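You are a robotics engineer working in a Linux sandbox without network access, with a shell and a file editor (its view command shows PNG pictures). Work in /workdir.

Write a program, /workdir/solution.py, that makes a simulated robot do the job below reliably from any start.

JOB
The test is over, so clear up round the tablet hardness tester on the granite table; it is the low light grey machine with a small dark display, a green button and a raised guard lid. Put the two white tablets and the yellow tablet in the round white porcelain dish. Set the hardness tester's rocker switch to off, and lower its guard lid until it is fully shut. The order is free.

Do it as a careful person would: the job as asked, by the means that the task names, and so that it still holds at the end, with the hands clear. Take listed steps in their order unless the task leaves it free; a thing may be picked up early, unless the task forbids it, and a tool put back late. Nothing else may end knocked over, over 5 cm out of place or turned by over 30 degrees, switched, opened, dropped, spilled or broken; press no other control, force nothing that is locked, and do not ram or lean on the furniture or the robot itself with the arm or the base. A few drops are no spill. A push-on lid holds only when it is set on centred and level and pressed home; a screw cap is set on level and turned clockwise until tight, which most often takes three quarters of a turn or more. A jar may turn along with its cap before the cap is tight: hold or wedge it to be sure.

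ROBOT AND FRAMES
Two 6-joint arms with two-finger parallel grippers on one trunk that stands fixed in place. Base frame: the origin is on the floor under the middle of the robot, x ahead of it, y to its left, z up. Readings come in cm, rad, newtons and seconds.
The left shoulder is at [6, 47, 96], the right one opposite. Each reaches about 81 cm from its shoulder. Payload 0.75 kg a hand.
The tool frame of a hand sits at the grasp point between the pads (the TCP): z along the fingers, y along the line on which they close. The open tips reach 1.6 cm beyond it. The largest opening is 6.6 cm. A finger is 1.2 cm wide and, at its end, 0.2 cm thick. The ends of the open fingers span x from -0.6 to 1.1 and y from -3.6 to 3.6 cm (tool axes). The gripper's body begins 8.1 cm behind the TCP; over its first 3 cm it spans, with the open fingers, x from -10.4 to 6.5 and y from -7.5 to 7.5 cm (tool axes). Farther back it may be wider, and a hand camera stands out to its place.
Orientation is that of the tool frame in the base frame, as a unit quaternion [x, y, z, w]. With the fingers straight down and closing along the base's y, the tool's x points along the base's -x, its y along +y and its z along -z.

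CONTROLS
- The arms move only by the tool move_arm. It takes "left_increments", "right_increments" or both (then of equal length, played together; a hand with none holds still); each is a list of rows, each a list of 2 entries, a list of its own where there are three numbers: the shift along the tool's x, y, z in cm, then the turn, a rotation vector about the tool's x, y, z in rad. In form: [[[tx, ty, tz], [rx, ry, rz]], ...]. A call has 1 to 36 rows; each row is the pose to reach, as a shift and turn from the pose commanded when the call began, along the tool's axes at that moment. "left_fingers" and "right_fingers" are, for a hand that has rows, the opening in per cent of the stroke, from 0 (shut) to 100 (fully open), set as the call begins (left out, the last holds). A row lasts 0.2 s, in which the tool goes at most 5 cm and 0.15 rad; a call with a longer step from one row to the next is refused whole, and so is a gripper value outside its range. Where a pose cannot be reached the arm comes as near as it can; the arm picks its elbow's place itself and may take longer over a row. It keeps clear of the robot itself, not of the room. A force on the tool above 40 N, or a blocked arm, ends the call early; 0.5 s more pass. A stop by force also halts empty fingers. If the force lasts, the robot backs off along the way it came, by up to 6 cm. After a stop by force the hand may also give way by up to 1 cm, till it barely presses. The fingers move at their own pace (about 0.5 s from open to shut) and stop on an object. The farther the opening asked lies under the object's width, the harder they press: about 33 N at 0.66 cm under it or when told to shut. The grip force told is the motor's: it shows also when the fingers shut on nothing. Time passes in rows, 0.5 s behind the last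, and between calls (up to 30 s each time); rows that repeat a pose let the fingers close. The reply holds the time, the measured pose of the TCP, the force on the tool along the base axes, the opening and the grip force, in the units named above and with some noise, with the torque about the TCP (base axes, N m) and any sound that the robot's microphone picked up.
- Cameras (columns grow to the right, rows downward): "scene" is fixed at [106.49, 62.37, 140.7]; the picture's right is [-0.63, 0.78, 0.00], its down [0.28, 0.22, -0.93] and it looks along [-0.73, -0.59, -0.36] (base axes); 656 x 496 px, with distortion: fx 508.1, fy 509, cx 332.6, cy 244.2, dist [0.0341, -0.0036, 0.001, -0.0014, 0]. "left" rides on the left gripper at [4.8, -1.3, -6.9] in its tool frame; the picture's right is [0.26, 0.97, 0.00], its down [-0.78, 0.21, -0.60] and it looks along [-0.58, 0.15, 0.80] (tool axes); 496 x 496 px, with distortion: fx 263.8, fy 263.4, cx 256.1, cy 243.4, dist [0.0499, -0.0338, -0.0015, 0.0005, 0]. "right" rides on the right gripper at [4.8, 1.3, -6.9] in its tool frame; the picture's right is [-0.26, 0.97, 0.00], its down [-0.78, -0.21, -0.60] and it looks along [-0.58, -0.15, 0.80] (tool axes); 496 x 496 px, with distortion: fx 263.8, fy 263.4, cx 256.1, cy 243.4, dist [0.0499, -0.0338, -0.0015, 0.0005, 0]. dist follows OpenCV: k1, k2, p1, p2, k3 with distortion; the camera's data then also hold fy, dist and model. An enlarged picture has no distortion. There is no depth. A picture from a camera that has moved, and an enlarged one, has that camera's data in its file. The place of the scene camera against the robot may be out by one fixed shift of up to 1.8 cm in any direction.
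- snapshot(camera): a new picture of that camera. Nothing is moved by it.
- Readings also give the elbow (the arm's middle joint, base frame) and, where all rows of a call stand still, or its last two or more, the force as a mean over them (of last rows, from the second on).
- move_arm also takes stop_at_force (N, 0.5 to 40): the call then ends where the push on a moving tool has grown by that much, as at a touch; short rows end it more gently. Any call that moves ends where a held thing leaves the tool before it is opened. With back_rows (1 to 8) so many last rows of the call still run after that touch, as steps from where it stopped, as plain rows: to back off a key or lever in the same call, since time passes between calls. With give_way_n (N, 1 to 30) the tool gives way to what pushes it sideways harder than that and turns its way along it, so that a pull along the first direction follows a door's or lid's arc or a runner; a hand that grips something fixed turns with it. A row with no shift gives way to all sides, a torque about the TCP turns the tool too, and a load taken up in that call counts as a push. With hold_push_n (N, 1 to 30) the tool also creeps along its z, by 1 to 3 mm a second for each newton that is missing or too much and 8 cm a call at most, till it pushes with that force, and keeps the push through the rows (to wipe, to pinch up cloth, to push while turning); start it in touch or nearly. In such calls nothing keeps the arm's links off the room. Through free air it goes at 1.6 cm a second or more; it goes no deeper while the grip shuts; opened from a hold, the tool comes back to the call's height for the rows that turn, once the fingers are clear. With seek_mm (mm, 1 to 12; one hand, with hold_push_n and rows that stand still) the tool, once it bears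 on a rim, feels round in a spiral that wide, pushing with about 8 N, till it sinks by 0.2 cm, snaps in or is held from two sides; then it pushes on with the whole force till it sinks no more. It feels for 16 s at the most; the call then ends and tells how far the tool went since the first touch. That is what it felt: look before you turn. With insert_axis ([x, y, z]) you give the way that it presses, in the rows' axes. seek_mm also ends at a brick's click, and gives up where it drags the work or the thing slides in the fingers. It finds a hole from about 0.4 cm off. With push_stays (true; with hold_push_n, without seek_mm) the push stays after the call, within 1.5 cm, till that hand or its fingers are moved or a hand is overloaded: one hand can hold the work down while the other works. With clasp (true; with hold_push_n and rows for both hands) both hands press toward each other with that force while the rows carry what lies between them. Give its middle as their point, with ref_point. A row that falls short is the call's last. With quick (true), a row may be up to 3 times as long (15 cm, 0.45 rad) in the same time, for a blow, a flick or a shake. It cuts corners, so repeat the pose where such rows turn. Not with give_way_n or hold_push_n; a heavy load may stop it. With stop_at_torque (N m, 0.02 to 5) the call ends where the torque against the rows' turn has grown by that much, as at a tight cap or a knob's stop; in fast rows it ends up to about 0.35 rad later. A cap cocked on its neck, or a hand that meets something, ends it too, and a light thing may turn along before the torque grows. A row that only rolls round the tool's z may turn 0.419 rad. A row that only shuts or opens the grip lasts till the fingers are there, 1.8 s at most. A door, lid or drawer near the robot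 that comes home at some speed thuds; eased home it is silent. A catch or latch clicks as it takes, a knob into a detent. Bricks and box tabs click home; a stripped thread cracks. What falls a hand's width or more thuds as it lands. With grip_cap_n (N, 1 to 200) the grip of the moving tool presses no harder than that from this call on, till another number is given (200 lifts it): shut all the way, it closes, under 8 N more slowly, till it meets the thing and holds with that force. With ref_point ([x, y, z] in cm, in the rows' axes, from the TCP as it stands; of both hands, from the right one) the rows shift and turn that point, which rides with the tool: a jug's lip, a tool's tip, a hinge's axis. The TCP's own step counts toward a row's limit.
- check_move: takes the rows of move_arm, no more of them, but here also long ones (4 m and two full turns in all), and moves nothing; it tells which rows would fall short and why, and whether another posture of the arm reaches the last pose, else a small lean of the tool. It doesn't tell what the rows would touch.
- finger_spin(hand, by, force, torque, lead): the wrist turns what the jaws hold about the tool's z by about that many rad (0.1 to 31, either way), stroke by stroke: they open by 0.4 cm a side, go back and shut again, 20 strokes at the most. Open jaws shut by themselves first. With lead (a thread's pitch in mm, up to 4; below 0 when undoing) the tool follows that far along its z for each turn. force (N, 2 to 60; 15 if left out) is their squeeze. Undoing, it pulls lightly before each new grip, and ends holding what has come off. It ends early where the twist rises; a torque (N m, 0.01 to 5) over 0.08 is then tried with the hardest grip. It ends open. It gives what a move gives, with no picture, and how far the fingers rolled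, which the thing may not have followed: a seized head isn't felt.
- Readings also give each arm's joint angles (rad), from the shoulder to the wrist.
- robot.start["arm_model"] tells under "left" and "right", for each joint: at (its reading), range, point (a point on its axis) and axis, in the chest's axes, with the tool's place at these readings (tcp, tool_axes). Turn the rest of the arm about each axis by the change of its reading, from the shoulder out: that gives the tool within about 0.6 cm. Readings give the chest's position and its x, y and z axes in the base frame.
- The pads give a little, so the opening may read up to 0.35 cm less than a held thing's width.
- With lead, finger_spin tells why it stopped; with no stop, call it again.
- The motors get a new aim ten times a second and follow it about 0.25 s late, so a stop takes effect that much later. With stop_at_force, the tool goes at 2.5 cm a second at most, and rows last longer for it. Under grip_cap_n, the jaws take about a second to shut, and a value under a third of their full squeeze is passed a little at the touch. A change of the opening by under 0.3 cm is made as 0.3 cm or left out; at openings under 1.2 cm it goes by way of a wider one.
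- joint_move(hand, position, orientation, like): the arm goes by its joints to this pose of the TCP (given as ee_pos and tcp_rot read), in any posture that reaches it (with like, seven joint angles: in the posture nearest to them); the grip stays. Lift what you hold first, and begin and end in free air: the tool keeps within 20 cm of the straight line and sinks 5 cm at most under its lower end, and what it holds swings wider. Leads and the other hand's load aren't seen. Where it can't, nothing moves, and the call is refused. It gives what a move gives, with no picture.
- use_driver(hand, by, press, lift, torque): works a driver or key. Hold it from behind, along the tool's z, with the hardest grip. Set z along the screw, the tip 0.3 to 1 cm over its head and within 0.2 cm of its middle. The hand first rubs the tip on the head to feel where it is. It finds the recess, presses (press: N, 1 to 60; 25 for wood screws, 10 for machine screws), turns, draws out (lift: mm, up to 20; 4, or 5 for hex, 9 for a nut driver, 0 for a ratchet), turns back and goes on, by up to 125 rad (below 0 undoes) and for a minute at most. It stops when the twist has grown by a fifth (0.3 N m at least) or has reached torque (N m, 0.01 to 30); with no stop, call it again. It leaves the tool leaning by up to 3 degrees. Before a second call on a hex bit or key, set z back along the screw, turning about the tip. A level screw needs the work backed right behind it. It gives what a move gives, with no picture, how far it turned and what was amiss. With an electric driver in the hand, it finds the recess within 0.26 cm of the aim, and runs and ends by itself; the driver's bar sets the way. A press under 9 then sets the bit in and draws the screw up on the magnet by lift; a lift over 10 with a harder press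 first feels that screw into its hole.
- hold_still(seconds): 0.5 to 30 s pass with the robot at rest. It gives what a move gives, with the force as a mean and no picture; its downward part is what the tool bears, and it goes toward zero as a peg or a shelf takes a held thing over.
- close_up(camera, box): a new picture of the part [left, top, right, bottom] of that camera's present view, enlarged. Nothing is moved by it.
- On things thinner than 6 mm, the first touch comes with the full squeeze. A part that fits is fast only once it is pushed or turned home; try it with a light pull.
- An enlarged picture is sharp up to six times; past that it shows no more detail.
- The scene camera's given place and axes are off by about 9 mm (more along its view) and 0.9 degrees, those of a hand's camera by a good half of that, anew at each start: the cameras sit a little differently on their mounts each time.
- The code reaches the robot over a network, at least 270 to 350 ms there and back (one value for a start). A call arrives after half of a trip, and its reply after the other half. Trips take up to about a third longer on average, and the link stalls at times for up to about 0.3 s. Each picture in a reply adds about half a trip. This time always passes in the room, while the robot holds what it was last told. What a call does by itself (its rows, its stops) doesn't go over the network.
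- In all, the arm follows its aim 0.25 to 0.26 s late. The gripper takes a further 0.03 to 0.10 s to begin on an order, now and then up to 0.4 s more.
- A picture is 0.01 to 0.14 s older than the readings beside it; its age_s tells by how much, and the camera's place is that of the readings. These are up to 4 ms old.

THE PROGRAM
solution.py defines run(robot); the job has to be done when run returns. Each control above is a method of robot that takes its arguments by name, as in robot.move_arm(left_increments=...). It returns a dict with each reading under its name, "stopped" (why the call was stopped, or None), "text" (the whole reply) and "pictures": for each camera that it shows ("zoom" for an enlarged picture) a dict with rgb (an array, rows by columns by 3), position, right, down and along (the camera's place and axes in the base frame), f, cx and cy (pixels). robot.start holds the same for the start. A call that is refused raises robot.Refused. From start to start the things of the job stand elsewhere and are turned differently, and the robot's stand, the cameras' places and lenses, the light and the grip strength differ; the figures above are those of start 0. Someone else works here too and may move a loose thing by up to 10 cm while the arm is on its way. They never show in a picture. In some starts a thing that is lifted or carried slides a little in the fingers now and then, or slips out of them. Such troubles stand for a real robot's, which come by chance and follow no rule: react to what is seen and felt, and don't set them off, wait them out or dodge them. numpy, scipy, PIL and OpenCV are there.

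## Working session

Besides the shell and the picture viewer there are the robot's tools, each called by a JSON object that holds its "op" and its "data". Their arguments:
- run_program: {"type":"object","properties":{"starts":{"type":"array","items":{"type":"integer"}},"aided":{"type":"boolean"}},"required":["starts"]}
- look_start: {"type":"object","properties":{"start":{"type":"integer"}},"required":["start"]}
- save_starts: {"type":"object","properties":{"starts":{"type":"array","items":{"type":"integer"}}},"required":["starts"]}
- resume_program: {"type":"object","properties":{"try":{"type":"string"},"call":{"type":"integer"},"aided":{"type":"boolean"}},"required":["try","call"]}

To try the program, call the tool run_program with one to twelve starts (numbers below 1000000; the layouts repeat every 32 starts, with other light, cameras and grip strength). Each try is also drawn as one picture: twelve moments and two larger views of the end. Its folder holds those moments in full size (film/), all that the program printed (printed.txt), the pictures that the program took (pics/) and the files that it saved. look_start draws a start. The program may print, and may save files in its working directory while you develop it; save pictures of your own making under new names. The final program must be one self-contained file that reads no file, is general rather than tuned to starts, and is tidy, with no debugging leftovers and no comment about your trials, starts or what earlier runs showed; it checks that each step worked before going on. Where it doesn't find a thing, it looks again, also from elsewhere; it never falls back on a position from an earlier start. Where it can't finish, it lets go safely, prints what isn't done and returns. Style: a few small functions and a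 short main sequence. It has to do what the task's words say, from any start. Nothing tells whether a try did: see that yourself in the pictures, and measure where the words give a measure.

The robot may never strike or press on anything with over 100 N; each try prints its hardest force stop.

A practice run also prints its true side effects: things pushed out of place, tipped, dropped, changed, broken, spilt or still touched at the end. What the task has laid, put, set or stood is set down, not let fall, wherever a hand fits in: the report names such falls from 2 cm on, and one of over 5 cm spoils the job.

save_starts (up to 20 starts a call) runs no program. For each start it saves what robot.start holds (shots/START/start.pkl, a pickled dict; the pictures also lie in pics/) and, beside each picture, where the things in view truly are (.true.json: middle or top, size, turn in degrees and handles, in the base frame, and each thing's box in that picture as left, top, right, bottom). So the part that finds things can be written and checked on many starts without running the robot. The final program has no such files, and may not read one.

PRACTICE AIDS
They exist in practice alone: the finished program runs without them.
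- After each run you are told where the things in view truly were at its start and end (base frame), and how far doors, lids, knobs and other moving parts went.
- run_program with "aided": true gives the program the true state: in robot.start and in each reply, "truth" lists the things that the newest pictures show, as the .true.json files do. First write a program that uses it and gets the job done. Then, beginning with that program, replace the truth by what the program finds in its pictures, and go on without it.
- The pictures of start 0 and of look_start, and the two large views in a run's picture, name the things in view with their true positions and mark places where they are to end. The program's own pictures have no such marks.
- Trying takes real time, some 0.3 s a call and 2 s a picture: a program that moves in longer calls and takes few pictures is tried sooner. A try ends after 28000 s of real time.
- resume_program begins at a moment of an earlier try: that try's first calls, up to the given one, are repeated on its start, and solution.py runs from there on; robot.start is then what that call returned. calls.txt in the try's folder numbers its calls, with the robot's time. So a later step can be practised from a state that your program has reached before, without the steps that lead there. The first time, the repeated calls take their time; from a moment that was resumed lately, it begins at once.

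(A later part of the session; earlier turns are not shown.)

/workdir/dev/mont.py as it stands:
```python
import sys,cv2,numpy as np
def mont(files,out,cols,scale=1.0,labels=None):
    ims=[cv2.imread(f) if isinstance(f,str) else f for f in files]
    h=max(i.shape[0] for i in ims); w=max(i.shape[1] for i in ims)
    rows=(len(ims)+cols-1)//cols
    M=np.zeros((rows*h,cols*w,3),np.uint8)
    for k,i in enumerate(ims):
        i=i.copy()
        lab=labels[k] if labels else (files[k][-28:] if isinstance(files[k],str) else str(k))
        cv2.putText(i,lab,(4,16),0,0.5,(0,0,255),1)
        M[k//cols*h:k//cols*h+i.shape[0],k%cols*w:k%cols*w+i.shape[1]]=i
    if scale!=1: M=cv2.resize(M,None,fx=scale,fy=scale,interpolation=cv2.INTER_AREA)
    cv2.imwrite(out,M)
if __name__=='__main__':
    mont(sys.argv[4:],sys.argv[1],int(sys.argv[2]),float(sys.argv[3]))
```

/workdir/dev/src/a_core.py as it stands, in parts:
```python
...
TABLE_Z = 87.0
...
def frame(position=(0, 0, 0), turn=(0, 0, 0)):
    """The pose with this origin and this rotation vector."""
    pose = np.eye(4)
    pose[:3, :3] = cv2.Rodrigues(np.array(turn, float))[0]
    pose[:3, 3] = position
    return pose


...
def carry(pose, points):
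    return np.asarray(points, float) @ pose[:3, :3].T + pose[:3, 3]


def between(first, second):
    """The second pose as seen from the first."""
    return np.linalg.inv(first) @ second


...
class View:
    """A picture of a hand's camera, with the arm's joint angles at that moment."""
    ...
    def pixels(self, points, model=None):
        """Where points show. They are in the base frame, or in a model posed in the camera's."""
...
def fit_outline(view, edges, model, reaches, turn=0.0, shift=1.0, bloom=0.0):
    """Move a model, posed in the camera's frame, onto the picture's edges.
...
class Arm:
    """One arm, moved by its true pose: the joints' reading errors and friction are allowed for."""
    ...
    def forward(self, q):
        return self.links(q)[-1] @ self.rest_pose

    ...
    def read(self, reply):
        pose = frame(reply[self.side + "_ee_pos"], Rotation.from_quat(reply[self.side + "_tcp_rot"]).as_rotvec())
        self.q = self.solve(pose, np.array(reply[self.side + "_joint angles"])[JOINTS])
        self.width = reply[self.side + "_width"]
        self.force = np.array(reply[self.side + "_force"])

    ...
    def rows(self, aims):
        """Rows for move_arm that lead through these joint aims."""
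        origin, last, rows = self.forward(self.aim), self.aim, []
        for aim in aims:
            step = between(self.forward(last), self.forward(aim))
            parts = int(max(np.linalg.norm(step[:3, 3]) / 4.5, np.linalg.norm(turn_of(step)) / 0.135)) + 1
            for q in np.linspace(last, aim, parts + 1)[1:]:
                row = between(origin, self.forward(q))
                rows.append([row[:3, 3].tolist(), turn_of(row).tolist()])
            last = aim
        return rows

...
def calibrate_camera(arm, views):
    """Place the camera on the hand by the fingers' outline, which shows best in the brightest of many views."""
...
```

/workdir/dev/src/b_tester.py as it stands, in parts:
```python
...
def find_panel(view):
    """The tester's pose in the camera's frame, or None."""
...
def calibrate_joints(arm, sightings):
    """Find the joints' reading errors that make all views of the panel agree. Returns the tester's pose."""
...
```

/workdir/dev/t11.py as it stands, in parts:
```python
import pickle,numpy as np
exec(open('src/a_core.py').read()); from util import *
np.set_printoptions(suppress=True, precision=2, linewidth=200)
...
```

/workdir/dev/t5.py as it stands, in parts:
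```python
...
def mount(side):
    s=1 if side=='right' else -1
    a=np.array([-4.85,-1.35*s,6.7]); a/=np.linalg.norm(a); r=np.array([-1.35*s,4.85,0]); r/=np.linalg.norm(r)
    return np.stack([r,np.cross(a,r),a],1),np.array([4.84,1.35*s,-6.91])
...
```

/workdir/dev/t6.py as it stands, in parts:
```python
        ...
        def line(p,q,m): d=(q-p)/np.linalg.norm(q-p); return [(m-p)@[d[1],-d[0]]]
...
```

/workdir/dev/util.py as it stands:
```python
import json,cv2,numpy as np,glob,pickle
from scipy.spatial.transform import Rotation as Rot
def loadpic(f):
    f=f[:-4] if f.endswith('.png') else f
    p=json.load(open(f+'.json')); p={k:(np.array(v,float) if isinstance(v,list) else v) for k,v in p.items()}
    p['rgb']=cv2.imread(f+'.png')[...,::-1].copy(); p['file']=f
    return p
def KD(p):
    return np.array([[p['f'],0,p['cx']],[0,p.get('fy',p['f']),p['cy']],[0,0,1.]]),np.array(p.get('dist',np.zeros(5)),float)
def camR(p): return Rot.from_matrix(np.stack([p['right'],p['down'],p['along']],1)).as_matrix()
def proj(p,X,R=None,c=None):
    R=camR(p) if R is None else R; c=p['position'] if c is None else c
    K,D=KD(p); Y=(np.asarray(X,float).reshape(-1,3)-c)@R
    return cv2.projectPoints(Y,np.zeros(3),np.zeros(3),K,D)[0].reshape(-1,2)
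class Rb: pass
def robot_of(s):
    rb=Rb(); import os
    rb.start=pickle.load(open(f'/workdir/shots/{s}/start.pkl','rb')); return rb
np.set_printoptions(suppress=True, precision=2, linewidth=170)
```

```bash
cd /workdir; ls runs/007_start0/pics/*.png runs/007_start6/pics/*.png | xargs -n1 basename | tr '\n' ' '; python3 - <<'E'
import pickle,json,glob,numpy as np
print(pickle.load(open('/workdir/runs/009_start1/log.pkl','rb'))[15]['reply']['heard'])
for s in range(32):
    st=pickle.load(open(f'/workdir/shots/{s}/start.pkl','rb'))
    th={}
    for f in glob.glob(f'/workdir/shots/{s}/pics/*.true.json'):
        for t in json.load(open(f))['things']: th[(t['name'],tuple(t['centre']))]=t
    print(s,[(k[0][:4] if 'tester' not in k[0] else 'SW',k[1][:2]) for k in sorted(th) if k[0] in('tablet','evaporating dish','hardness tester power switch')])
E
F=$(ls runs/007_start0/pics/0*_{left,zoom}.png | sort | tail -10); python3 dev/mont.py dev/m0.png 4 0.9 $F
```

```text
000_left.png 000_right.png 000_scene.png 002_right.png 005_right.png 007_right.png 010_right.png 012_right.png 013_zoom.png 016_right.png 018_right.png 024_left.png 026_left.png 028_left.png 032_left.png 035_left.png 037_left.png 041_zoom.png 046_zoom.png 051_zoom.png 056_zoom.png 000_left.png 000_right.png 000_scene.png 002_right.png 005_right.png 007_right.png 010_right.png 012_right.png 013_zoom.png 016_right.png 018_right.png 023_left.png 026_left.png 028_left.png 032_left.png 035_left.png 037_left.png 041_zoom.png 046_zoom.png 051_zoom.png 056_zoom.png click
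0 [('evap', (61.0, 8.0)), ('SW', (52.6, -30.0)), ('tabl', (51.6, 24.2)), ('tabl', (52.9, 30.5)), ('tabl', (63.3, 21.5))]
1 [('evap', (52.8, 26.9)), ('SW', (47.6, -15.0)), ('tabl', (45.9, 37.5)), ('tabl', (51.3, 36.0)), ('tabl', (54.7, 46.1))]
2 [('evap', (49.1, 19.5)), ('SW', (47.6, -15.0)), ('tabl', (58.1, 46.5)), ('tabl', (60.6, 36.4)), ('tabl', (68.0, 32.9))]
3 [('evap', (52.0, 15.8)), ('SW', (47.6, -15.0)), ('tabl', (50.4, 34.1)), ('tabl', (56.8, 24.9)), ('tabl', (60.9, 24.4))]
4 [('evap', (48.1, 24.6)), ('SW', (47.6, -15.0)), ('tabl', (47.4, 32.9)), ('tabl', (52.1, 33.8)), ('tabl', (55.9, 45.2))]
5 [('evap', (59.4, 24.6)), ('SW', (47.6, -15.0)), ('tabl', (45.2, 40.7)), ('tabl', (50.3, 18.8)), ('tabl', (58.7, 46.4))]
6 [('evap', (66.0, 24.2)), ('SW', (47.6, -15.0)), ('tabl', (47.0, 27.9)), ('tabl', (57.3, 32.3)), ('tabl', (62.2, 36.5))]
7 [('evap', (58.9, 31.3)), ('SW', (47.6, -15.0)), ('tabl', (49.0, 39.5)), ('tabl', (50.5, 31.7)), ('tabl', (54.0, 40.3))]
8 [('evap', (55.3, 15.1)), ('SW', (47.6, -15.0)), ('tabl', (47.5, 37.9)), ('tabl', (52.9, 32.8)), ('tabl', (56.4, 44.8))]
9 [('evap', (48.5, 20.3)), ('SW', (47.6, -15.0)), ('tabl', (54.6, 43.7)), ('tabl', (56.9, 33.5)), ('tabl', (59.9, 24.9))]
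10 [('evap', (48.7, 25.3)), ('SW', (47.6, -15.0)), ('tabl', (45.0, 41.4)), ('tabl', (52.9, 33.6)), ('tabl', (60.7, 28.0))]
11 [('evap', (50.3, 20.2)), ('SW', (47.6, -15.0)), ('tabl', (46.5, 36.5)), ('tabl', (51.1, 43.3)), ('tabl', (60.8, 42.2))]
12 [('evap', (59.0, 14.8)), ('SW', (52.6, -20.0)), ('tabl', (53.4, 38.1)), ('tabl', (56.5, 42.2)), ('tabl', (66.5, 25.9))]
13 [('evap', (50.2, 20.9)), ('SW', (47.6, -15.0)), ('tabl', (51.6, 42.6)), ('tabl', (61.3, 25.4)), ('tabl', (63.1, 20.5))]
14 [('evap', (47.2, 17.8)), ('SW', (47.6, -15.0)), ('tabl', (45.1, 30.8)), ('tabl', (45.5, 40.0)), ('tabl', (56.2, 25.3))]
15 [('evap', (48.0, 23.6)), ('SW', (47.6, -15.0)), ('tabl', (49.8, 51.6)), ('tabl', (53.2, 41.9)), ('tabl', (60.0, 41.7))]
16 [('evap', (57.0, 17.5)), ('SW', (47.6, -15.0)), ('tabl', (49.0, 25.5)), ('tabl', (59.3, 46.1)), ('tabl', (60.5, 39.4))]
17 [('evap', (63.7, 23.6)), ('SW', (47.6, -15.0)), ('tabl', (45.0, 30.8)), ('tabl', (49.9, 43.8)), ('tabl', (50.9, 32.9))]
18 [('evap', (57.5, 17.4)), ('SW', (52.6, -20.0)), ('tabl', (54.5, 39.3)), ('tabl', (59.7, 30.2)), ('tabl', (65.4, 42.7))]
19 [('evap', (48.3, 23.2)), ('SW', (47.6, -15.0)), ('tabl', (46.7, 35.9)), ('tabl', (58.7, 26.9)), ('tabl', (59.3, 31.1))]
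20 [('evap', (63.0, 17.5)), ('SW', (47.6, -15.0)), ('tabl', (59.6, 31.1)), ('tabl', (61.3, 38.2)), ('tabl', (68.6, 31.4))]
21 [('evap', (51.6, 13.5)), ('SW', (47.6, -15.0)), ('tabl', (51.8, 31.1)), ('tabl', (56.9, 28.2)), ('tabl', (58.1, 46.8))]
22 [('evap', (54.4, 17.6)), ('SW', (47.6, -15.0)), ('tabl', (45.3, 26.4)), ('tabl', (48.8, 36.2)), ('tabl', (63.3, 28.0))]
23 [('evap', (62.3, 19.8)), ('SW', (47.6, -15.0)), ('tabl', (54.3, 25.5)), ('tabl', (60.7, 36.2)), ('tabl', (63.4, 31.0))]
24 [('evap', (58.4, 18.8)), ('SW', (47.6, -15.0)), ('tabl', (47.2, 46.7)), ('tabl', (50.1, 43.0)), ('tabl', (53.8, 30.1))]
25 [('evap', (51.5, 18.5)), ('SW', (47.6, -15.0)), ('tabl', (45.3, 40.6)), ('tabl', (49.9, 50.8)), ('tabl', (52.6, 36.3))]
26 [('evap', (56.0, 24.2)), ('SW', (47.6, -15.0)), ('tabl', (53.7, 38.3)), ('tabl', (57.4, 39.7)), ('tabl', (58.1, 36.1))]
27 [('evap', (50.5, 20.2)), ('SW', (47.6, -15.0)), ('tabl', (46.9, 28.0)), ('tabl', (48.0, 48.2)), ('tabl', (61.7, 22.6))]
28 [('evap', (60.1, 22.7)), ('SW', (47.6, -15.0)), ('tabl', (46.5, 27.4)), ('tabl', (61.4, 45.2)), ('tabl', (65.9, 38.3))]
29 [('evap', (49.8, 22.2)), ('SW', (47.6, -15.0)), ('tabl', (47.1, 31.2)), ('tabl', (61.3, 32.7)), ('tabl', (64.1, 36.2))]
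30 [('evap', (55.4, 2.6)), ('SW', (52.6, -30.0)), ('tabl', (59.3, 28.3)), ('tabl', (61.1, 21.2)), ('tabl', (61.8, 15.7))]
31 [('evap', (59.8, 10.4)), ('SW', (52.6, -30.0)), ('tabl', (58.6, 19.1)), ('tabl', (62.7, 30.3)), ('tabl', (68.3, 24.8))]
```

View /workdir/dev/m0.png

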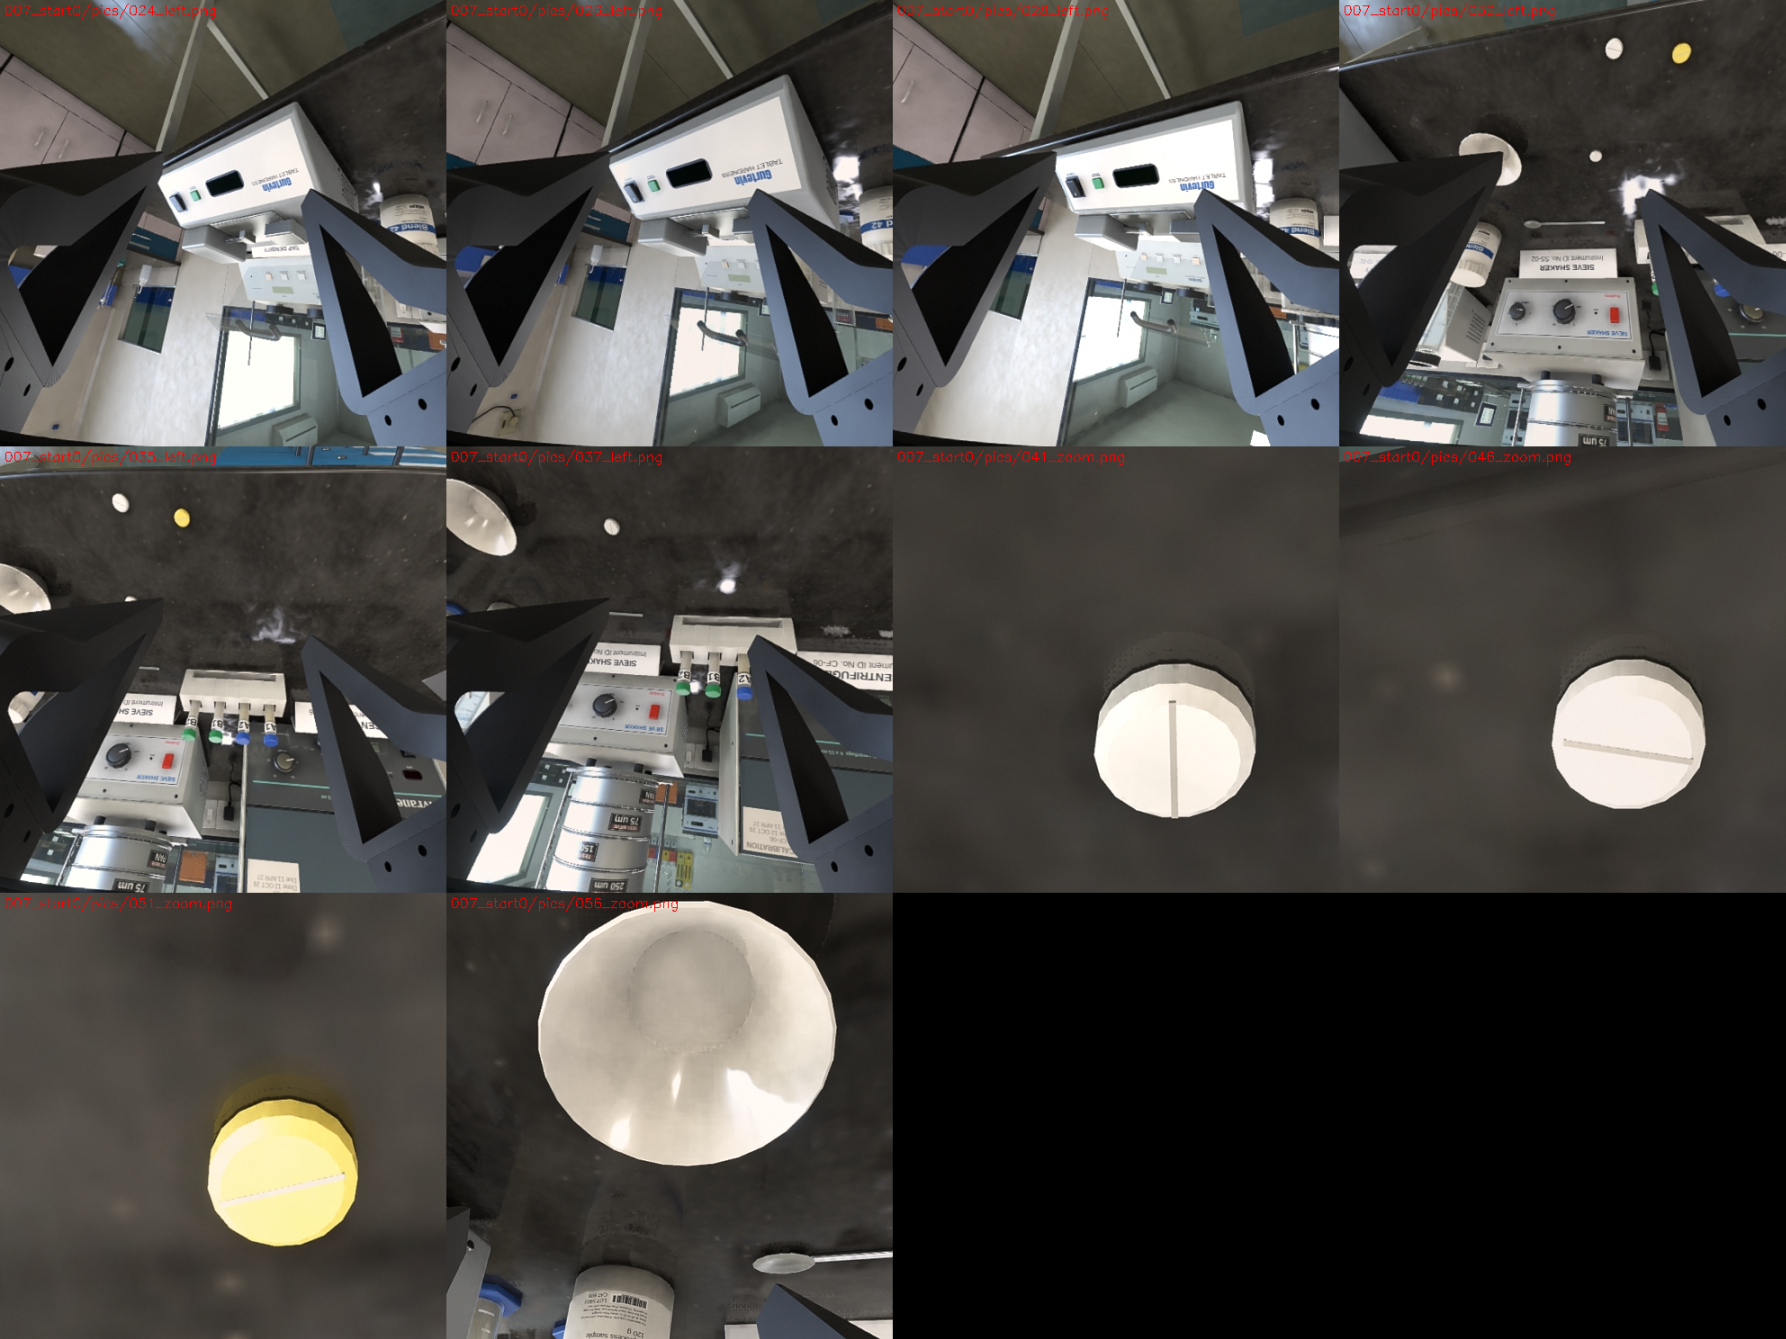

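```bash
cd /workdir/dev; cat > t12.py <<'E'
import pickle,numpy as np,glob,sys,json
exec(open('src/a_core.py').read()); from util import *
import matplotlib; matplotlib.use('Agg'); import matplotlib.pyplot as plt
rb=robot_of(1); A={s:Arm(rb,s) for s in('left','right')}
def torque(a,q):
    links=a.links(q); P=[carry(l,p) for l,p in zip(links,a.points)]; ax=[l[:3,:3]@x for l,x in zip(links,a.axes)]
    hand=carry(a.forward(q),(0,0,-11)); ms=[(P[2],1.2,2),(P[4],0.8,3),(hand,1.0,6)]
    return np.array([sum(m*np.cross(p-P[j],(0,0,-1))@ax[j] for p,m,k in ms if j<k) for j in range(6)])
D=[]
for f in sorted(sum([glob.glob(f'/workdir/runs/{p}*/log.pkl') for p in sys.argv[1:]],[])):
    L=pickle.load(open(f,'rb'))
    for l in L:
        if l['call']=='move_arm' and 'aim' in l and not l['reply']['stopped'] and l.get('free',True):
            a=A[l['side']]; D.append((f+l['side'],l['aim']-l['q'],l['q']-l['q0'],torque(a,l['q']),l['heading']))
names=sorted({d[0] for d in D}); fig,ax=plt.subplots(2,3,figsize=(15,9))
for j in range(6):
    for i,n in enumerate(names):
        for d in D:
            if d[0]==n and abs(d[2][j])>0.04 and np.sign(d[2][j])==d[4][j]: ax.flat[j].plot(d[3][j] if j else d[3][1],d[1][j]*1e3,'^' if d[2][j]>0 else 'v',color=plt.cm.tab20(i%20),mfc='none' if d[2][j]<0 else None)
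    ax.flat[j].grid()
plt.tight_layout();plt.savefig('m1.png',dpi=80)
E
python3 t12.py 007 008 009 2>&1 | tail -3; python3 - <<'E'
import json,glob
print({(t['name'],tuple(t['size'])) for f in glob.glob('/workdir/shots/*/pics/*.true.json') for t in json.load(open(f))['things'] if 'size' in t and t['name'] in('tablet','evaporating dish')})
E
```

```text
    import matplotlib; matplotlib.use('Agg'); import matplotlib.pyplot as plt
    ^^^^^^^^^^^^^^^^^
ModuleNotFoundError: No module named 'matplotlib'
{('evaporating dish', (8.0, 8.0, 3.2)), ('tablet', (1.6, 1.6, 0.6))}
```

```bash
cd /workdir/dev; python3 - <<'E'
s=open('t12.py').read()
s=s.replace("import matplotlib; matplotlib.use('Agg'); import matplotlib.pyplot as plt\n","")
s=s[:s.index("names=sorted")]+'''
names=sorted({d[0] for d in D}); ims=[]
rs=np.random.RandomState(1); col=rs.randint(0,220,(len(names),3)).tolist()
for j in range(6):
    im=np.full((400,500,3),255,np.uint8)
    P=[(d[3][j] if j not in(0,5) else d[3][1],d[1][j]*1e3,d[2][j]>0,names.index(d[0])) for d in D if abs(d[2][j])>0.04 and np.sign(d[2][j])==d[4][j]]
    a=np.array(P); x0,x1=a[:,0].min(),a[:,0].max(); y0,y1=(-60,20) if j==1 else (-25,25)
    for y in range(-60,30,10):
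        v=int(390-(y-y0)/(y1-y0)*380); cv2.line(im,(0,v),(500,v),(200,200,200)); cv2.putText(im,str(y),(0,v),0,.4,(0,0,0))
    cv2.putText(im,'j%d x %.0f..%.0f'%(j,x0,x1),(200,15),0,.5,(0,0,0))
    for x,y,s,i in P: cv2.circle(im,(int(30+(x-x0)/(x1-x0)*460),int(390-(y-y0)/(y1-y0)*380)),4,col[i],-1 if s else 1)
    ims.append(im)
    sg=a[:,2]*2-1; X=np.c_[np.ones(len(a)),a[:,0],sg,sg*abs(a[:,0])]; c=np.linalg.lstsq(X,a[:,1],rcond=None)[0]; print(j,len(a),c.round(3).tolist(),(X@c-a[:,1]).std())
cv2.imwrite('m1.png',np.vstack([np.hstack(ims[:3]),np.hstack(ims[3:])]))
'''
open('t12.py','w').write(s)
E
python3 t12.py 007 008 009 2>&1 | tail -8
```

```text
0 110 [-7.109, 0.051, 1.564, 0.004] 3.010142555976292
1 173 [8.202, -0.265, 5.167, 0.143] 4.048757091992072
2 157 [-32.986, 0.622, -26.999, 0.598] 8.360134088623717
3 129 [8.701, -0.365, 2.919, -0.274] 4.358403552181761
4 172 [-3.333, -0.395, 3.717, 0.18] 5.514821813207415
5 141 [-3.907, 0.006, 7.072, -0.035] 4.961504782869665
```

View /workdir/dev/m1.png

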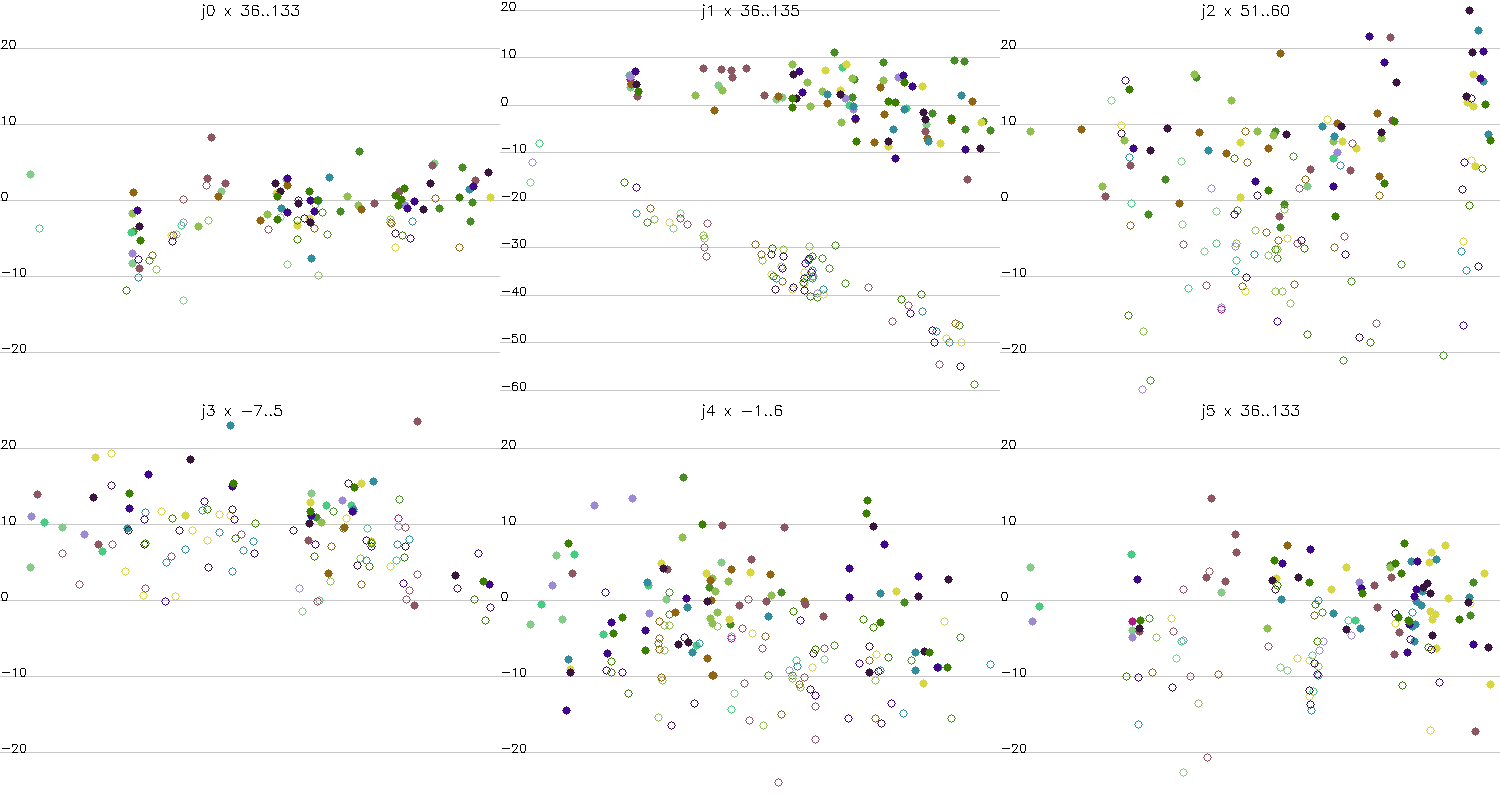

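```bash
cd /workdir/dev; cat t9.py; cat > src/c_table.py <<'E'
# ---------------------------------------------------------------- finding things on the table
# A round thing is given by rings (radius, height); the first is its widest.

TABLET = np.array([[0.795, 0.48], [0.795, 0.12], [0.67, 0.6]])
DISH = np.array([[3.98, 3.18]])


def circle(count):
    angles = np.arange(count) * 2 * np.pi / count
    return np.column_stack([np.cos(angles), np.sin(angles), np.zeros(count)])


def bright_discs(view, rings, middle, half, least):
    """Places on the table, within `half` of `middle`, that look like the round thing; the best first."""
    (radius, height), step = rings[0], 0.15
    x, y = np.add(half, radius + 1)
    places = np.moveaxis(np.mgrid[-x:x:step, -y:y:step, 0:1], 0, -1)[:, :, 0] + middle
    shade = view.shade(view.pixels(places + (0, 0, height)))
    score = 0
    for way in circle(24)[:, :2] / step:
        inner, outer = (np.roll(shade, -np.rint(way * r).astype(int), (0, 1)) for r in (radius - 0.35, radius + 0.55))
        score = score + np.tanh(np.maximum(np.nan_to_num(inner - outer), 0) / 45) / 24
    score = gaussian_filter(score, 1) * (abs(places - middle)[..., :2] <= half).all(axis=-1)
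    peaks = (score == maximum_filter(score, int(2 * radius / step))) & (score > least)
    return places[peaks][np.argsort(-score[peaks])]


def measure(view, rings, place, least, slack):
    """The foot of the round thing near a place, its height up to `slack` off; None if less than `least` of its outline shows."""
    camera, ways = view.pose, circle(40)
    slant = (place - camera[:3, 3]) / (camera[2, 3] - place[2])
    radius, height = rings[np.argmax(rings[:, 0] + np.outer(ways @ slant, rings[:, 1]), axis=1)].T
    points, along = ways * radius[:, None] + np.outer(height, (0, 0, 1)), 0.02 * np.cross((0, 0, 1), ways)
    scale = view.focal[0] / np.linalg.norm(place - camera[:3, 3])
    model, met = fit_outline(view, np.stack([points - along, points + along], axis=1), between(camera, frame(place)),
                             [max(0.4 * scale, 5), max(0.15 * scale, 4), max(0.07 * scale, 3)], shift=np.array([1, 1, slack]))
    foot = (camera @ model)[:3, 3]
    measure.met = met.mean()
    return foot if met.mean() >= least and abs(foot[2] - place[2]) < 1.2 else None
E
cat > t13.py <<'E'
import pickle,numpy as np,glob,sys,json,time
for f in 'a_core b_tester c_table'.split(): exec(open(f'src/{f}.py').read())
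from util import *
for s in (0,1,6):
    rb=robot_of(s); A=Arm(rb,'left'); d=f'/workdir/runs/007_start{s}/pics/'
    def V(f):
        p=loadpic(f); A.q=A.rest+[0,.5,-.3,0,0,0]; return View(p,A)
    Ls=[V(f) for f in sorted(glob.glob(d+'0[1-9]*_left.png'))]; Z=[V(f) for f in sorted(glob.glob(d+'0[3-9]*_zoom.png'))]
    S=[(v,find_panel(v)) for v in Ls[:3]]; ok=calibrate_camera(A,Ls); T=calibrate_joints(A,[x for x in S if x[1] is not None]); print(s,ok,T[:3,3],np.degrees(A.offsets),A.mount[:3,3])
    th={(t['name'],tuple(t['centre'])) for f in glob.glob(f'/workdir/shots/{s}/pics/*.true.json') for t in json.load(open(f))['things'] if t['name'] in('tablet','evaporating dish')}; print(sorted(th))
    mid=np.array([T[0,3]+10,T[1,3]+42,TABLE_Z])
    for v in Ls[3:]+Z:
        t=time.time()
        for nm,R in(('tab',TABLET),('dish',DISH)):
            for p in bright_discs(v,R,mid,(15,29),0.45):
                m=measure(v,R,p,0.,1); print('  ',v.focal[0].round(),nm,p,m,measure.met)
        print('   t',round(time.time()-t,2))
E
python3 t13.py
```

```text
from util import *
from mont import mont
exec(open('src/a_core.py').read()+open('src/b_tester.py').read())
def lid(ang):
    P=frame((16.23,0,7.46),(0,np.radians(ang),0)); L,y0,y1,h=12.4,-6.3,8.5,-4.5
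    ch=[[(0,y0,0),(-L,y0,0),(-L,y1,0),(0,y1,0),(0,y0,0),(0,y0,h),(-L,y0,h),(-L,y1,h),(-L,y1,0)],[(-L,y0,0),(-L,y0,h)],[(-11.15,-3,0),(-11.15,-3,2.9),(-11.15,3,2.9),(-11.15,3,0)]]
    return [carry(P,c) for c in ch]
ims=[]
for run,s,side,show in [('005_start3',3,'right',[5,6,9]),('007_start0',0,'right',[3,6,7]),('007_start1',1,'left',[1,2,3])]:
    arm=Arm(robot_of(s),side); V=[View(loadpic(f),arm) for f in sorted(glob.glob(f'../runs/{run}/pics/*_{side}.png'))]
    print(calibrate_camera(arm,V[:6]),arm.mount[:3,3]); S=[(v,find_panel(v)) for v in V[2:]]; S=[x for x in S if x[1] is not None]
    T=calibrate_joints(arm,S); print(T[:3,3],np.degrees(turn_of(T)),np.degrees(arm.offsets))
    for v,m in S: e=between(T,v.pose@m); print('   ',e[:3,3],np.degrees(turn_of(e)))
    for i in show:
        v=V[i]; c=v.pixels(carry(T,(11,1,13))); o=np.clip(c-110,0,276).astype(int); im=cv2.resize(v.rgb[o[1]:o[1]+220,o[0]:o[0]+220,::-1].astype(np.uint8),None,fx=3,fy=3,interpolation=cv2.INTER_CUBIC)
        for ch in lid(59.7):
            for p in v.pixels(carry(T,outline(ch,0.7).mean(1))): cv2.circle(im,tuple(((p-o+.33)*3).round().astype(int)),1,(0,0,255))
        ims.append(im)
mont(ims,'m0.png',3,0.8)
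0 True [ 52.88 -20.21  92.54] [-0.   -0.26 -0.08  0.94 -1.25 -3.31] [ 5.07 -1.54 -8.02]
[('evaporating dish', (61.0, 8.0, 88.6)), ('tablet', (51.6, 24.2, 87.3)), ('tablet', (52.9, 30.5, 87.3)), ('tablet', (63.3, 21.5, 87.3))]
   264.0 tab [63.78 21.45 87.  ] None 1.0
   264.0 tab [52.08 24.15 87.  ] [52.03 24.13 87.09] 1.0
   264.0 tab [53.28 30.45 87.  ] [53.42 30.57 86.82] 1.0
   264.0 tab [68.88 31.95 87.  ] None 0.8
   264.0 tab [75.03 26.25 87.  ] None 0.6
   264.0 tab [69.33 29.4  87.  ] None 0.55
   264.0 tab [66.78  6.75 87.  ] [67.33  6.37 86.24] 0.475
   264.0 tab [77.73 39.6  87.  ] None 0.55
   264.0 tab [77.73 41.55 87.  ] None 0.6
   264.0 tab [77.58 21.15 87.  ] [76.15 21.24 87.86] 0.45
   264.0 tab [70.68 30.45 87.  ] None 0.5
   264.0 tab [60.93  3.3  87.  ] [60.66  3.72 87.29] 0.45
   264.0 tab [76.83  7.8  87.  ] None 0.75
   264.0 tab [63.18 10.35 87.  ] [62.96 10.04 87.33] 0.4
   264.0 tab [77.73 27.9  87.  ] [77.76 27.82 87.59] 0.7
   264.0 tab [68.88 26.4  87.  ] [68.64 26.6  87.64] 0.4
   264.0 tab [71.28 27.9  87.  ] None 0.6
   264.0 tab [59.13  5.85 87.  ] [59.25  6.08 87.66] 0.35
   264.0 tab [77.13  9.45 87.  ] None 0.775
   264.0 tab [77.28 14.4  87.  ] None 0.325
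   264.0 tab [77.73 44.1  87.  ] None 0.6
   264.0 tab [77.13 12.   87.  ] [76.69 12.13 87.02] 0.35
   264.0 tab [60.33  9.   87.  ] None 0.425
   264.0 tab [77.73 -2.7  87.  ] [78.03 -2.69 87.46] 0.45
   264.0 dish [61.35  8.21 87.  ] [61.34  8.01 86.99] 0.75
   264.0 dish [69.45 28.31 87.  ] [68.72 28.26 87.58] 0.15
   t 0.63
   264.0 tab [51.93 24.15 87.  ] [52.16 23.58 85.95] 1.0
   264.0 tab [53.13 30.45 87.  ] [53.32 30.29 86.68] 1.0
   264.0 tab [69.48 44.25 87.  ] None 0.5
   264.0 tab [77.58 44.1  87.  ] [77.84 44.09 87.25] 0.625
   264.0 tab [77.58 27.75 87.  ] [78.56 27.48 86.5 ] 0.675
   264.0 tab [64.53  8.55 87.  ] None 0.675
   264.0 tab [63.03 21.45 87.  ] [62.77 21.07 86.76] 0.35
   264.0 tab [68.28 40.35 87.  ] None 0.75
   264.0 tab [68.28 42.   87.  ] None 0.725
   264.0 tab [77.13 33.15 87.  ] None 0.625
   264.0 tab [65.58  2.7  87.  ] [64.75  3.77 87.82] 0.4
   264.0 tab [77.58 41.7  87.  ] None 0.75
   264.0 tab [77.13 32.1  87.  ] None 0.35
   264.0 tab [77.28 39.   87.  ] None 0.525
   264.0 tab [77.13 21.15 87.  ] None 0.525
   264.0 tab [64.83 42.15 87.  ] [64.99 42.24 86.66] 0.625
   264.0 tab [60.78  8.55 87.  ] None 0.375
   264.0 tab [77.13 19.35 87.  ] None 0.425
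   264.0 tab [77.43 36.15 87.  ] None 0.6
   264.0 dish [60.45  8.06 87.  ] [61.33  7.86 86.58] 0.45
   t 0.51
   264.0 tab [63.63 21.3  87.  ] [64.32 20.75 85.82] 1.0
   264.0 tab [71.43 34.65 87.  ] None 0.975
   264.0 tab [77.58 36.45 87.  ] None 0.675
   264.0 tab [77.73 33.15 87.  ] None 0.7
   264.0 tab [77.73 27.6  87.  ] [77.53 27.69 87.65] 0.65
   264.0 tab [66.18  6.   87.  ] [65.83  6.65 87.36] 0.4
   264.0 tab [77.73 40.8  87.  ] None 0.525
   264.0 tab [69.33 34.95 87.  ] None 0.625
   264.0 tab [77.73 43.8  87.  ] [79.13 44.49 86.26] 0.55
   264.0 tab [64.23  8.7  87.  ] None 0.3
   264.0 tab [77.43 30.15 87.  ] [78.95 29.96 86.14] 0.725
   264.0 tab [76.68 -3.9  87.  ] None 0.425
   264.0 tab [77.28 21.15 87.  ] [78.45 20.89 86.66] 0.45
   264.0 tab [77.13 17.25 87.  ] None 0.475
   264.0 tab [65.13  2.25 87.  ] None 0.3
   264.0 tab [60.33  8.4  87.  ] None 0.25
   264.0 tab [76.08 -1.5  87.  ] None 0.525
   264.0 tab [77.28 19.35 87.  ] [75.87 19.72 87.86] 0.3
   264.0 dish [61.2   8.06 87.  ] [61.26  7.88 86.85] 0.725
   t 0.5
   1582.0 tab [63.93 21.3  87.  ] [63.86 21.23 87.14] 1.0
   t 0.05
   1584.0 tab [52.08 24.   87.  ] [52.12 24.02 87.12] 1.0
   t 0.05
   1582.0 tab [53.43 30.3  87.  ] [53.45 30.3  87.11] 0.975
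   t 0.06
   555.0 tab [76.98  7.35 87.  ] None 0.65
   555.0 tab [65.73  3.3  87.  ] None 0.375
   555.0 tab [62.13 10.8  87.  ] None 0.125
   555.0 tab [77.13  9.3  87.  ] [78.64  8.67 86.34] 0.575
   555.0 tab [59.58  4.95 87.  ] None 0.125
   555.0 tab [66.63  9.6  87.  ] [65.98  9.34 87.73] 0.225
   555.0 tab [77.13 10.95 87.  ] [75.18 11.13 87.81] 0.225
   555.0 tab [65.13  8.55 87.  ] None 0.125
   555.0 tab [60.48  3.75 87.  ] None 0.175
   555.0 tab [67.68  7.65 87.  ] None 0.175
   555.0 dish [61.5   7.76 87.  ] [61.42  7.71 86.93] 1.0
   t 0.32
1 True [48.41 -4.78 92.54] [-0.   -0.04 -0.22 -0.75 -1.19 -3.23] [ 5.19 -1.41 -7.09]
[('evaporating dish', (52.8, 26.9, 88.6)), ('tablet', (45.9, 37.5, 87.3)), ('tablet', (51.3, 36.0, 87.3)), ('tablet', (54.7, 46.1, 87.3))]
   264.0 tab [51.97 36.72 87.  ] [51.86 36.81 86.89] 1.0
   264.0 tab [72.22 23.22 87.  ] None 0.625
   264.0 tab [72.82 36.72 87.  ] [73.02 37.32 86.35] 0.425
   264.0 tab [72.37 26.97 87.  ] None 0.35
   264.0 tab [67.42 29.07 87.  ] None 0.325
   264.0 tab [51.52 30.57 87.  ] None 0.25
   264.0 tab [66.37 32.82 87.  ] None 0.55
   264.0 tab [51.67 24.87 87.  ] None 0.375
   264.0 tab [72.82 47.97 87.  ] None 0.475
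   264.0 tab [56.47 24.72 87.  ] [56.83 24.92 85.84] 0.25
   264.0 tab [72.82 33.72 87.  ] None 0.725
   264.0 tab [73.12 43.92 87.  ] None 0.5
   264.0 tab [54.52 23.97 87.  ] None 0.225
   264.0 tab [68.32 34.47 87.  ] None 0.3
   264.0 tab [58.12 27.57 87.  ] [57.53 27.49 87.75] 0.25
   264.0 tab [54.37 31.77 87.  ] [54.32 31.33 87.77] 0.325
   264.0 tab [73.27 11.22 87.  ] None 0.4
   264.0 tab [70.72 29.67 87.  ] None 0.425
   264.0 tab [72.82 45.27 87.  ] [73.95 45.43 86.52] 0.325
   264.0 dish [53.58 27.39 87.  ] [53.27 27.4  87.22] 1.0
   264.0 dish [67.23 30.24 87.  ] None 0.375
   264.0 dish [73.38 13.74 87.  ] None 0.475
   t 0.58
   264.0 tab [55.12 46.62 87.  ] [54.92 46.56 87.55] 1.0
   264.0 tab [51.67 36.57 87.  ] [51.73 36.51 86.92] 1.0
   264.0 tab [72.52 54.27 87.  ] None 0.525
   264.0 tab [67.12 45.27 87.  ] None 0.725
   264.0 tab [72.37 36.87 87.  ] [72.17 36.88 87.95] 0.45
   264.0 tab [68.02 41.37 87.  ] None 0.625
   264.0 tab [72.52 46.17 87.  ] None 0.7
   264.0 tab [72.52 48.57 87.  ] None 0.775
   264.0 tab [71.92 23.97 87.  ] None 0.75
   264.0 tab [72.22 34.77 87.  ] None 0.275
   264.0 tab [72.82 60.12 87.  ] None 0.6
   264.0 tab [51.07 28.92 87.  ] None 0.55
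   264.0 tab [53.32 30.12 87.  ] None 0.425
   264.0 tab [72.22 32.22 87.  ] [72.37 32.13 86.39] 0.35
   264.0 tab [50.17 26.67 87.  ] [50.48 26.54 86.74] 0.2
   264.0 tab [50.77 24.42 87.  ] None 0.2
   264.0 tab [71.92 27.57 87.  ] None 0.375
   264.0 tab [72.07 29.67 87.  ] None 0.275
   264.0 tab [73.27 41.97 87.  ] None 0.4
   264.0 tab [55.57 22.92 87.  ] None 0.3
   264.0 tab [57.22 24.27 87.  ] None 0.25
   264.0 tab [53.77 22.62 87.  ] None 0.225
   264.0 tab [57.82 26.07 87.  ] None 0.225
   264.0 tab [71.92 40.77 87.  ] None 0.325
   264.0 dish [53.13 27.54 87.  ] [53.22 27.43 86.89] 1.0
   264.0 dish [73.08 45.39 87.  ] [73.38 46.27 87.04] 0.4
   t 0.67
   264.0 tab [71.92 23.37 87.  ] None 0.7
   264.0 tab [72.52 34.32 87.  ] None 0.275
   264.0 tab [72.37 31.92 87.  ] [70.89 32.   88.17] 0.25
   264.0 tab [70.72 36.27 87.  ] None 0.675
   264.0 tab [69.97 40.77 87.  ] None 0.55
   264.0 tab [72.97 43.62 87.  ] None 0.475
   264.0 tab [72.67 47.22 87.  ] [71.15 46.69 87.93] 0.25
   264.0 tab [72.67 54.42 87.  ] [71.27 53.82 87.92] 0.25
   264.0 tab [72.07 25.02 87.  ] None 0.6
   264.0 tab [72.22 28.62 87.  ] None 0.25
   264.0 tab [72.52 35.97 87.  ] [72.52 35.78 86.5 ] 0.4
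   264.0 tab [72.52 49.92 87.  ] None 0.35
   264.0 tab [68.17 35.52 87.  ] None 0.6
   264.0 tab [72.37 12.57 87.  ] None 0.375
   264.0 dish [70.98 37.29 87.  ] [70.21 36.65 88.15] 0.35
   t 0.42
   1595.0 tab [46.57 37.77 87.  ] [46.61 37.76 87.08] 1.0
   t 0.05
   1582.0 tab [55.27 46.47 87.  ] [55.28 46.43 87.09] 1.0
   t 0.05
   1580.0 tab [51.97 36.27 87.  ] [52.   36.29 87.06] 1.0
   t 0.06
   700.0 tab [51.97 29.97 87.  ] None 0.2
   700.0 tab [60.67 31.47 87.  ] [61.47 31.94 86.39] 0.2
   700.0 tab [51.37 24.87 87.  ] None 0.125
   700.0 tab [59.02 27.42 87.  ] None 0.175
   700.0 tab [58.57 25.62 87.  ] None 0.225
   700.0 tab [57.22 23.67 87.  ] None 0.15
   700.0 tab [57.22 30.42 87.  ] None 0.175
   700.0 dish [53.43 27.24 87.  ] [53.44 27.27 87.01] 0.925
   t 0.25
6 True [47.11 -5.93 92.54] [-0.   -0.1  -0.33  2.34 -0.94  0.4 ] [ 4.54 -1.13 -6.51]
[('evaporating dish', (66.0, 24.2, 88.6)), ('tablet', (47.0, 27.9, 87.3)), ('tablet', (57.3, 32.3, 87.3)), ('tablet', (62.2, 36.5, 87.3))]
   264.0 tab [62.97 35.87 87.  ] [63.04 35.94 86.94] 1.0
   264.0 tab [57.72 31.67 87.  ] [57.86 31.78 86.95] 1.0
   264.0 tab [71.22 34.07 87.  ] [71.98 34.29 86.25] 0.5
   264.0 tab [66.57 26.87 87.  ] None 0.325
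   264.0 tab [65.37 20.42 87.  ] None 0.45
   264.0 tab [68.67 33.17 87.  ] None 0.35
   264.0 tab [70.92 20.27 87.  ] [70.01 20.71 88.06] 0.25
   264.0 tab [71.97 21.32 87.  ] [70.84 21.7  88.2 ] 0.375
   264.0 tab [71.82 25.37 87.  ] None 0.3
   264.0 tab [66.27 31.22 87.  ] None 0.725
   264.0 tab [71.97  9.62 87.  ] None 0.5
   264.0 tab [69.27 25.22 87.  ] None 0.55
   264.0 tab [71.97 24.02 87.  ] None 0.3
   264.0 dish [66.08 23.09 87.  ] [65.84 23.23 87.38] 0.9
   264.0 dish [67.28 28.64 87.  ] [67.8  29.13 86.13] 0.375
   t 0.38
   264.0 tab [62.37 35.57 87.  ] [62.55 35.57 86.86] 1.0
   264.0 tab [57.27 31.52 87.  ] [57.46 31.49 86.8 ] 1.0
   264.0 tab [69.72 25.07 87.  ] None 0.475
   264.0 tab [69.27 40.22 87.  ] None 0.675
   264.0 tab [63.72 21.02 87.  ] None 0.3
   264.0 tab [67.17 44.12 87.  ] None 0.575
   264.0 tab [71.97 40.22 87.  ] None 0.525
   264.0 tab [71.97 34.82 87.  ] None 0.375
   264.0 tab [71.97 31.67 87.  ] None 0.275
   264.0 tab [71.67 26.87 87.  ] [71.47 27.23 87.93] 0.3
   t 0.29
   264.0 tab [62.67 35.72 87.  ] [62.75 35.82 86.9 ] 1.0
   264.0 tab [69.87 18.92 87.  ] None 0.6
   264.0 tab [70.77 24.32 87.  ] None 0.5
   264.0 tab [70.77 35.27 87.  ] None 0.525
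   264.0 tab [67.77 26.12 87.  ] [68.61 25.58 85.97] 0.325
   264.0 tab [70.92 39.32 87.  ] None 0.475
   264.0 tab [71.97 22.52 87.  ] [70.53 22.89 88.1 ] 0.25
   264.0 tab [63.87 21.17 87.  ] [64.   21.54 87.46] 0.275
   264.0 tab [71.97 28.82 87.  ] None 0.25
   264.0 tab [64.92 19.52 87.  ] None 0.2
   264.0 tab [71.37 10.82 87.  ] None 0.425
   264.0 tab [67.92 18.32 87.  ] None 0.225
   264.0 dish [65.93 23.39 87.  ] [65.83 23.38 87.05] 1.0
   264.0 dish [71.78 35.99 87.  ] None 0.25
   t 0.35
   1592.0 tab [57.57 31.67 87.  ] [57.63 31.47 87.14] 0.85
   t 0.06
   1580.0 tab [62.52 35.72 87.  ] [62.57 35.6  87.11] 0.725
   1580.0 tab [65.07 38.27 87.  ] None 0.125
   t 0.08
   1595.0 tab [47.37 27.32 87.  ] [47.3  27.21 87.14] 1.0
   t 0.06
   634.0 tab [70.62 28.82 87.  ] None 0.4
   634.0 tab [70.32 19.22 87.  ] None 0.175
   634.0 tab [65.82 26.42 87.  ] None 0.175
   634.0 tab [64.77 25.67 87.  ] [64.77 25.67 87.  ] 0.025
   634.0 tab [70.17 26.27 87.  ] None 0.175
   634.0 tab [68.82 26.72 87.  ] None 0.125
   634.0 tab [71.97 23.72 87.  ] None 0.175
   634.0 tab [64.02 21.02 87.  ] None 0.075
   634.0 dish [66.38 23.39 87.  ] [66.09 23.3  87.07] 0.725
   t 0.28
```

```bash
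cd /workdir; python3 dev/mont.py dev/m0.png 4 0.8 runs/007_start6/pics/0{41,46,51,56}_zoom.png runs/007_start6/pics/03{2,5,7}_left.png runs/007_start1/pics/03[23]_left.png
```

```text
(no output)
```

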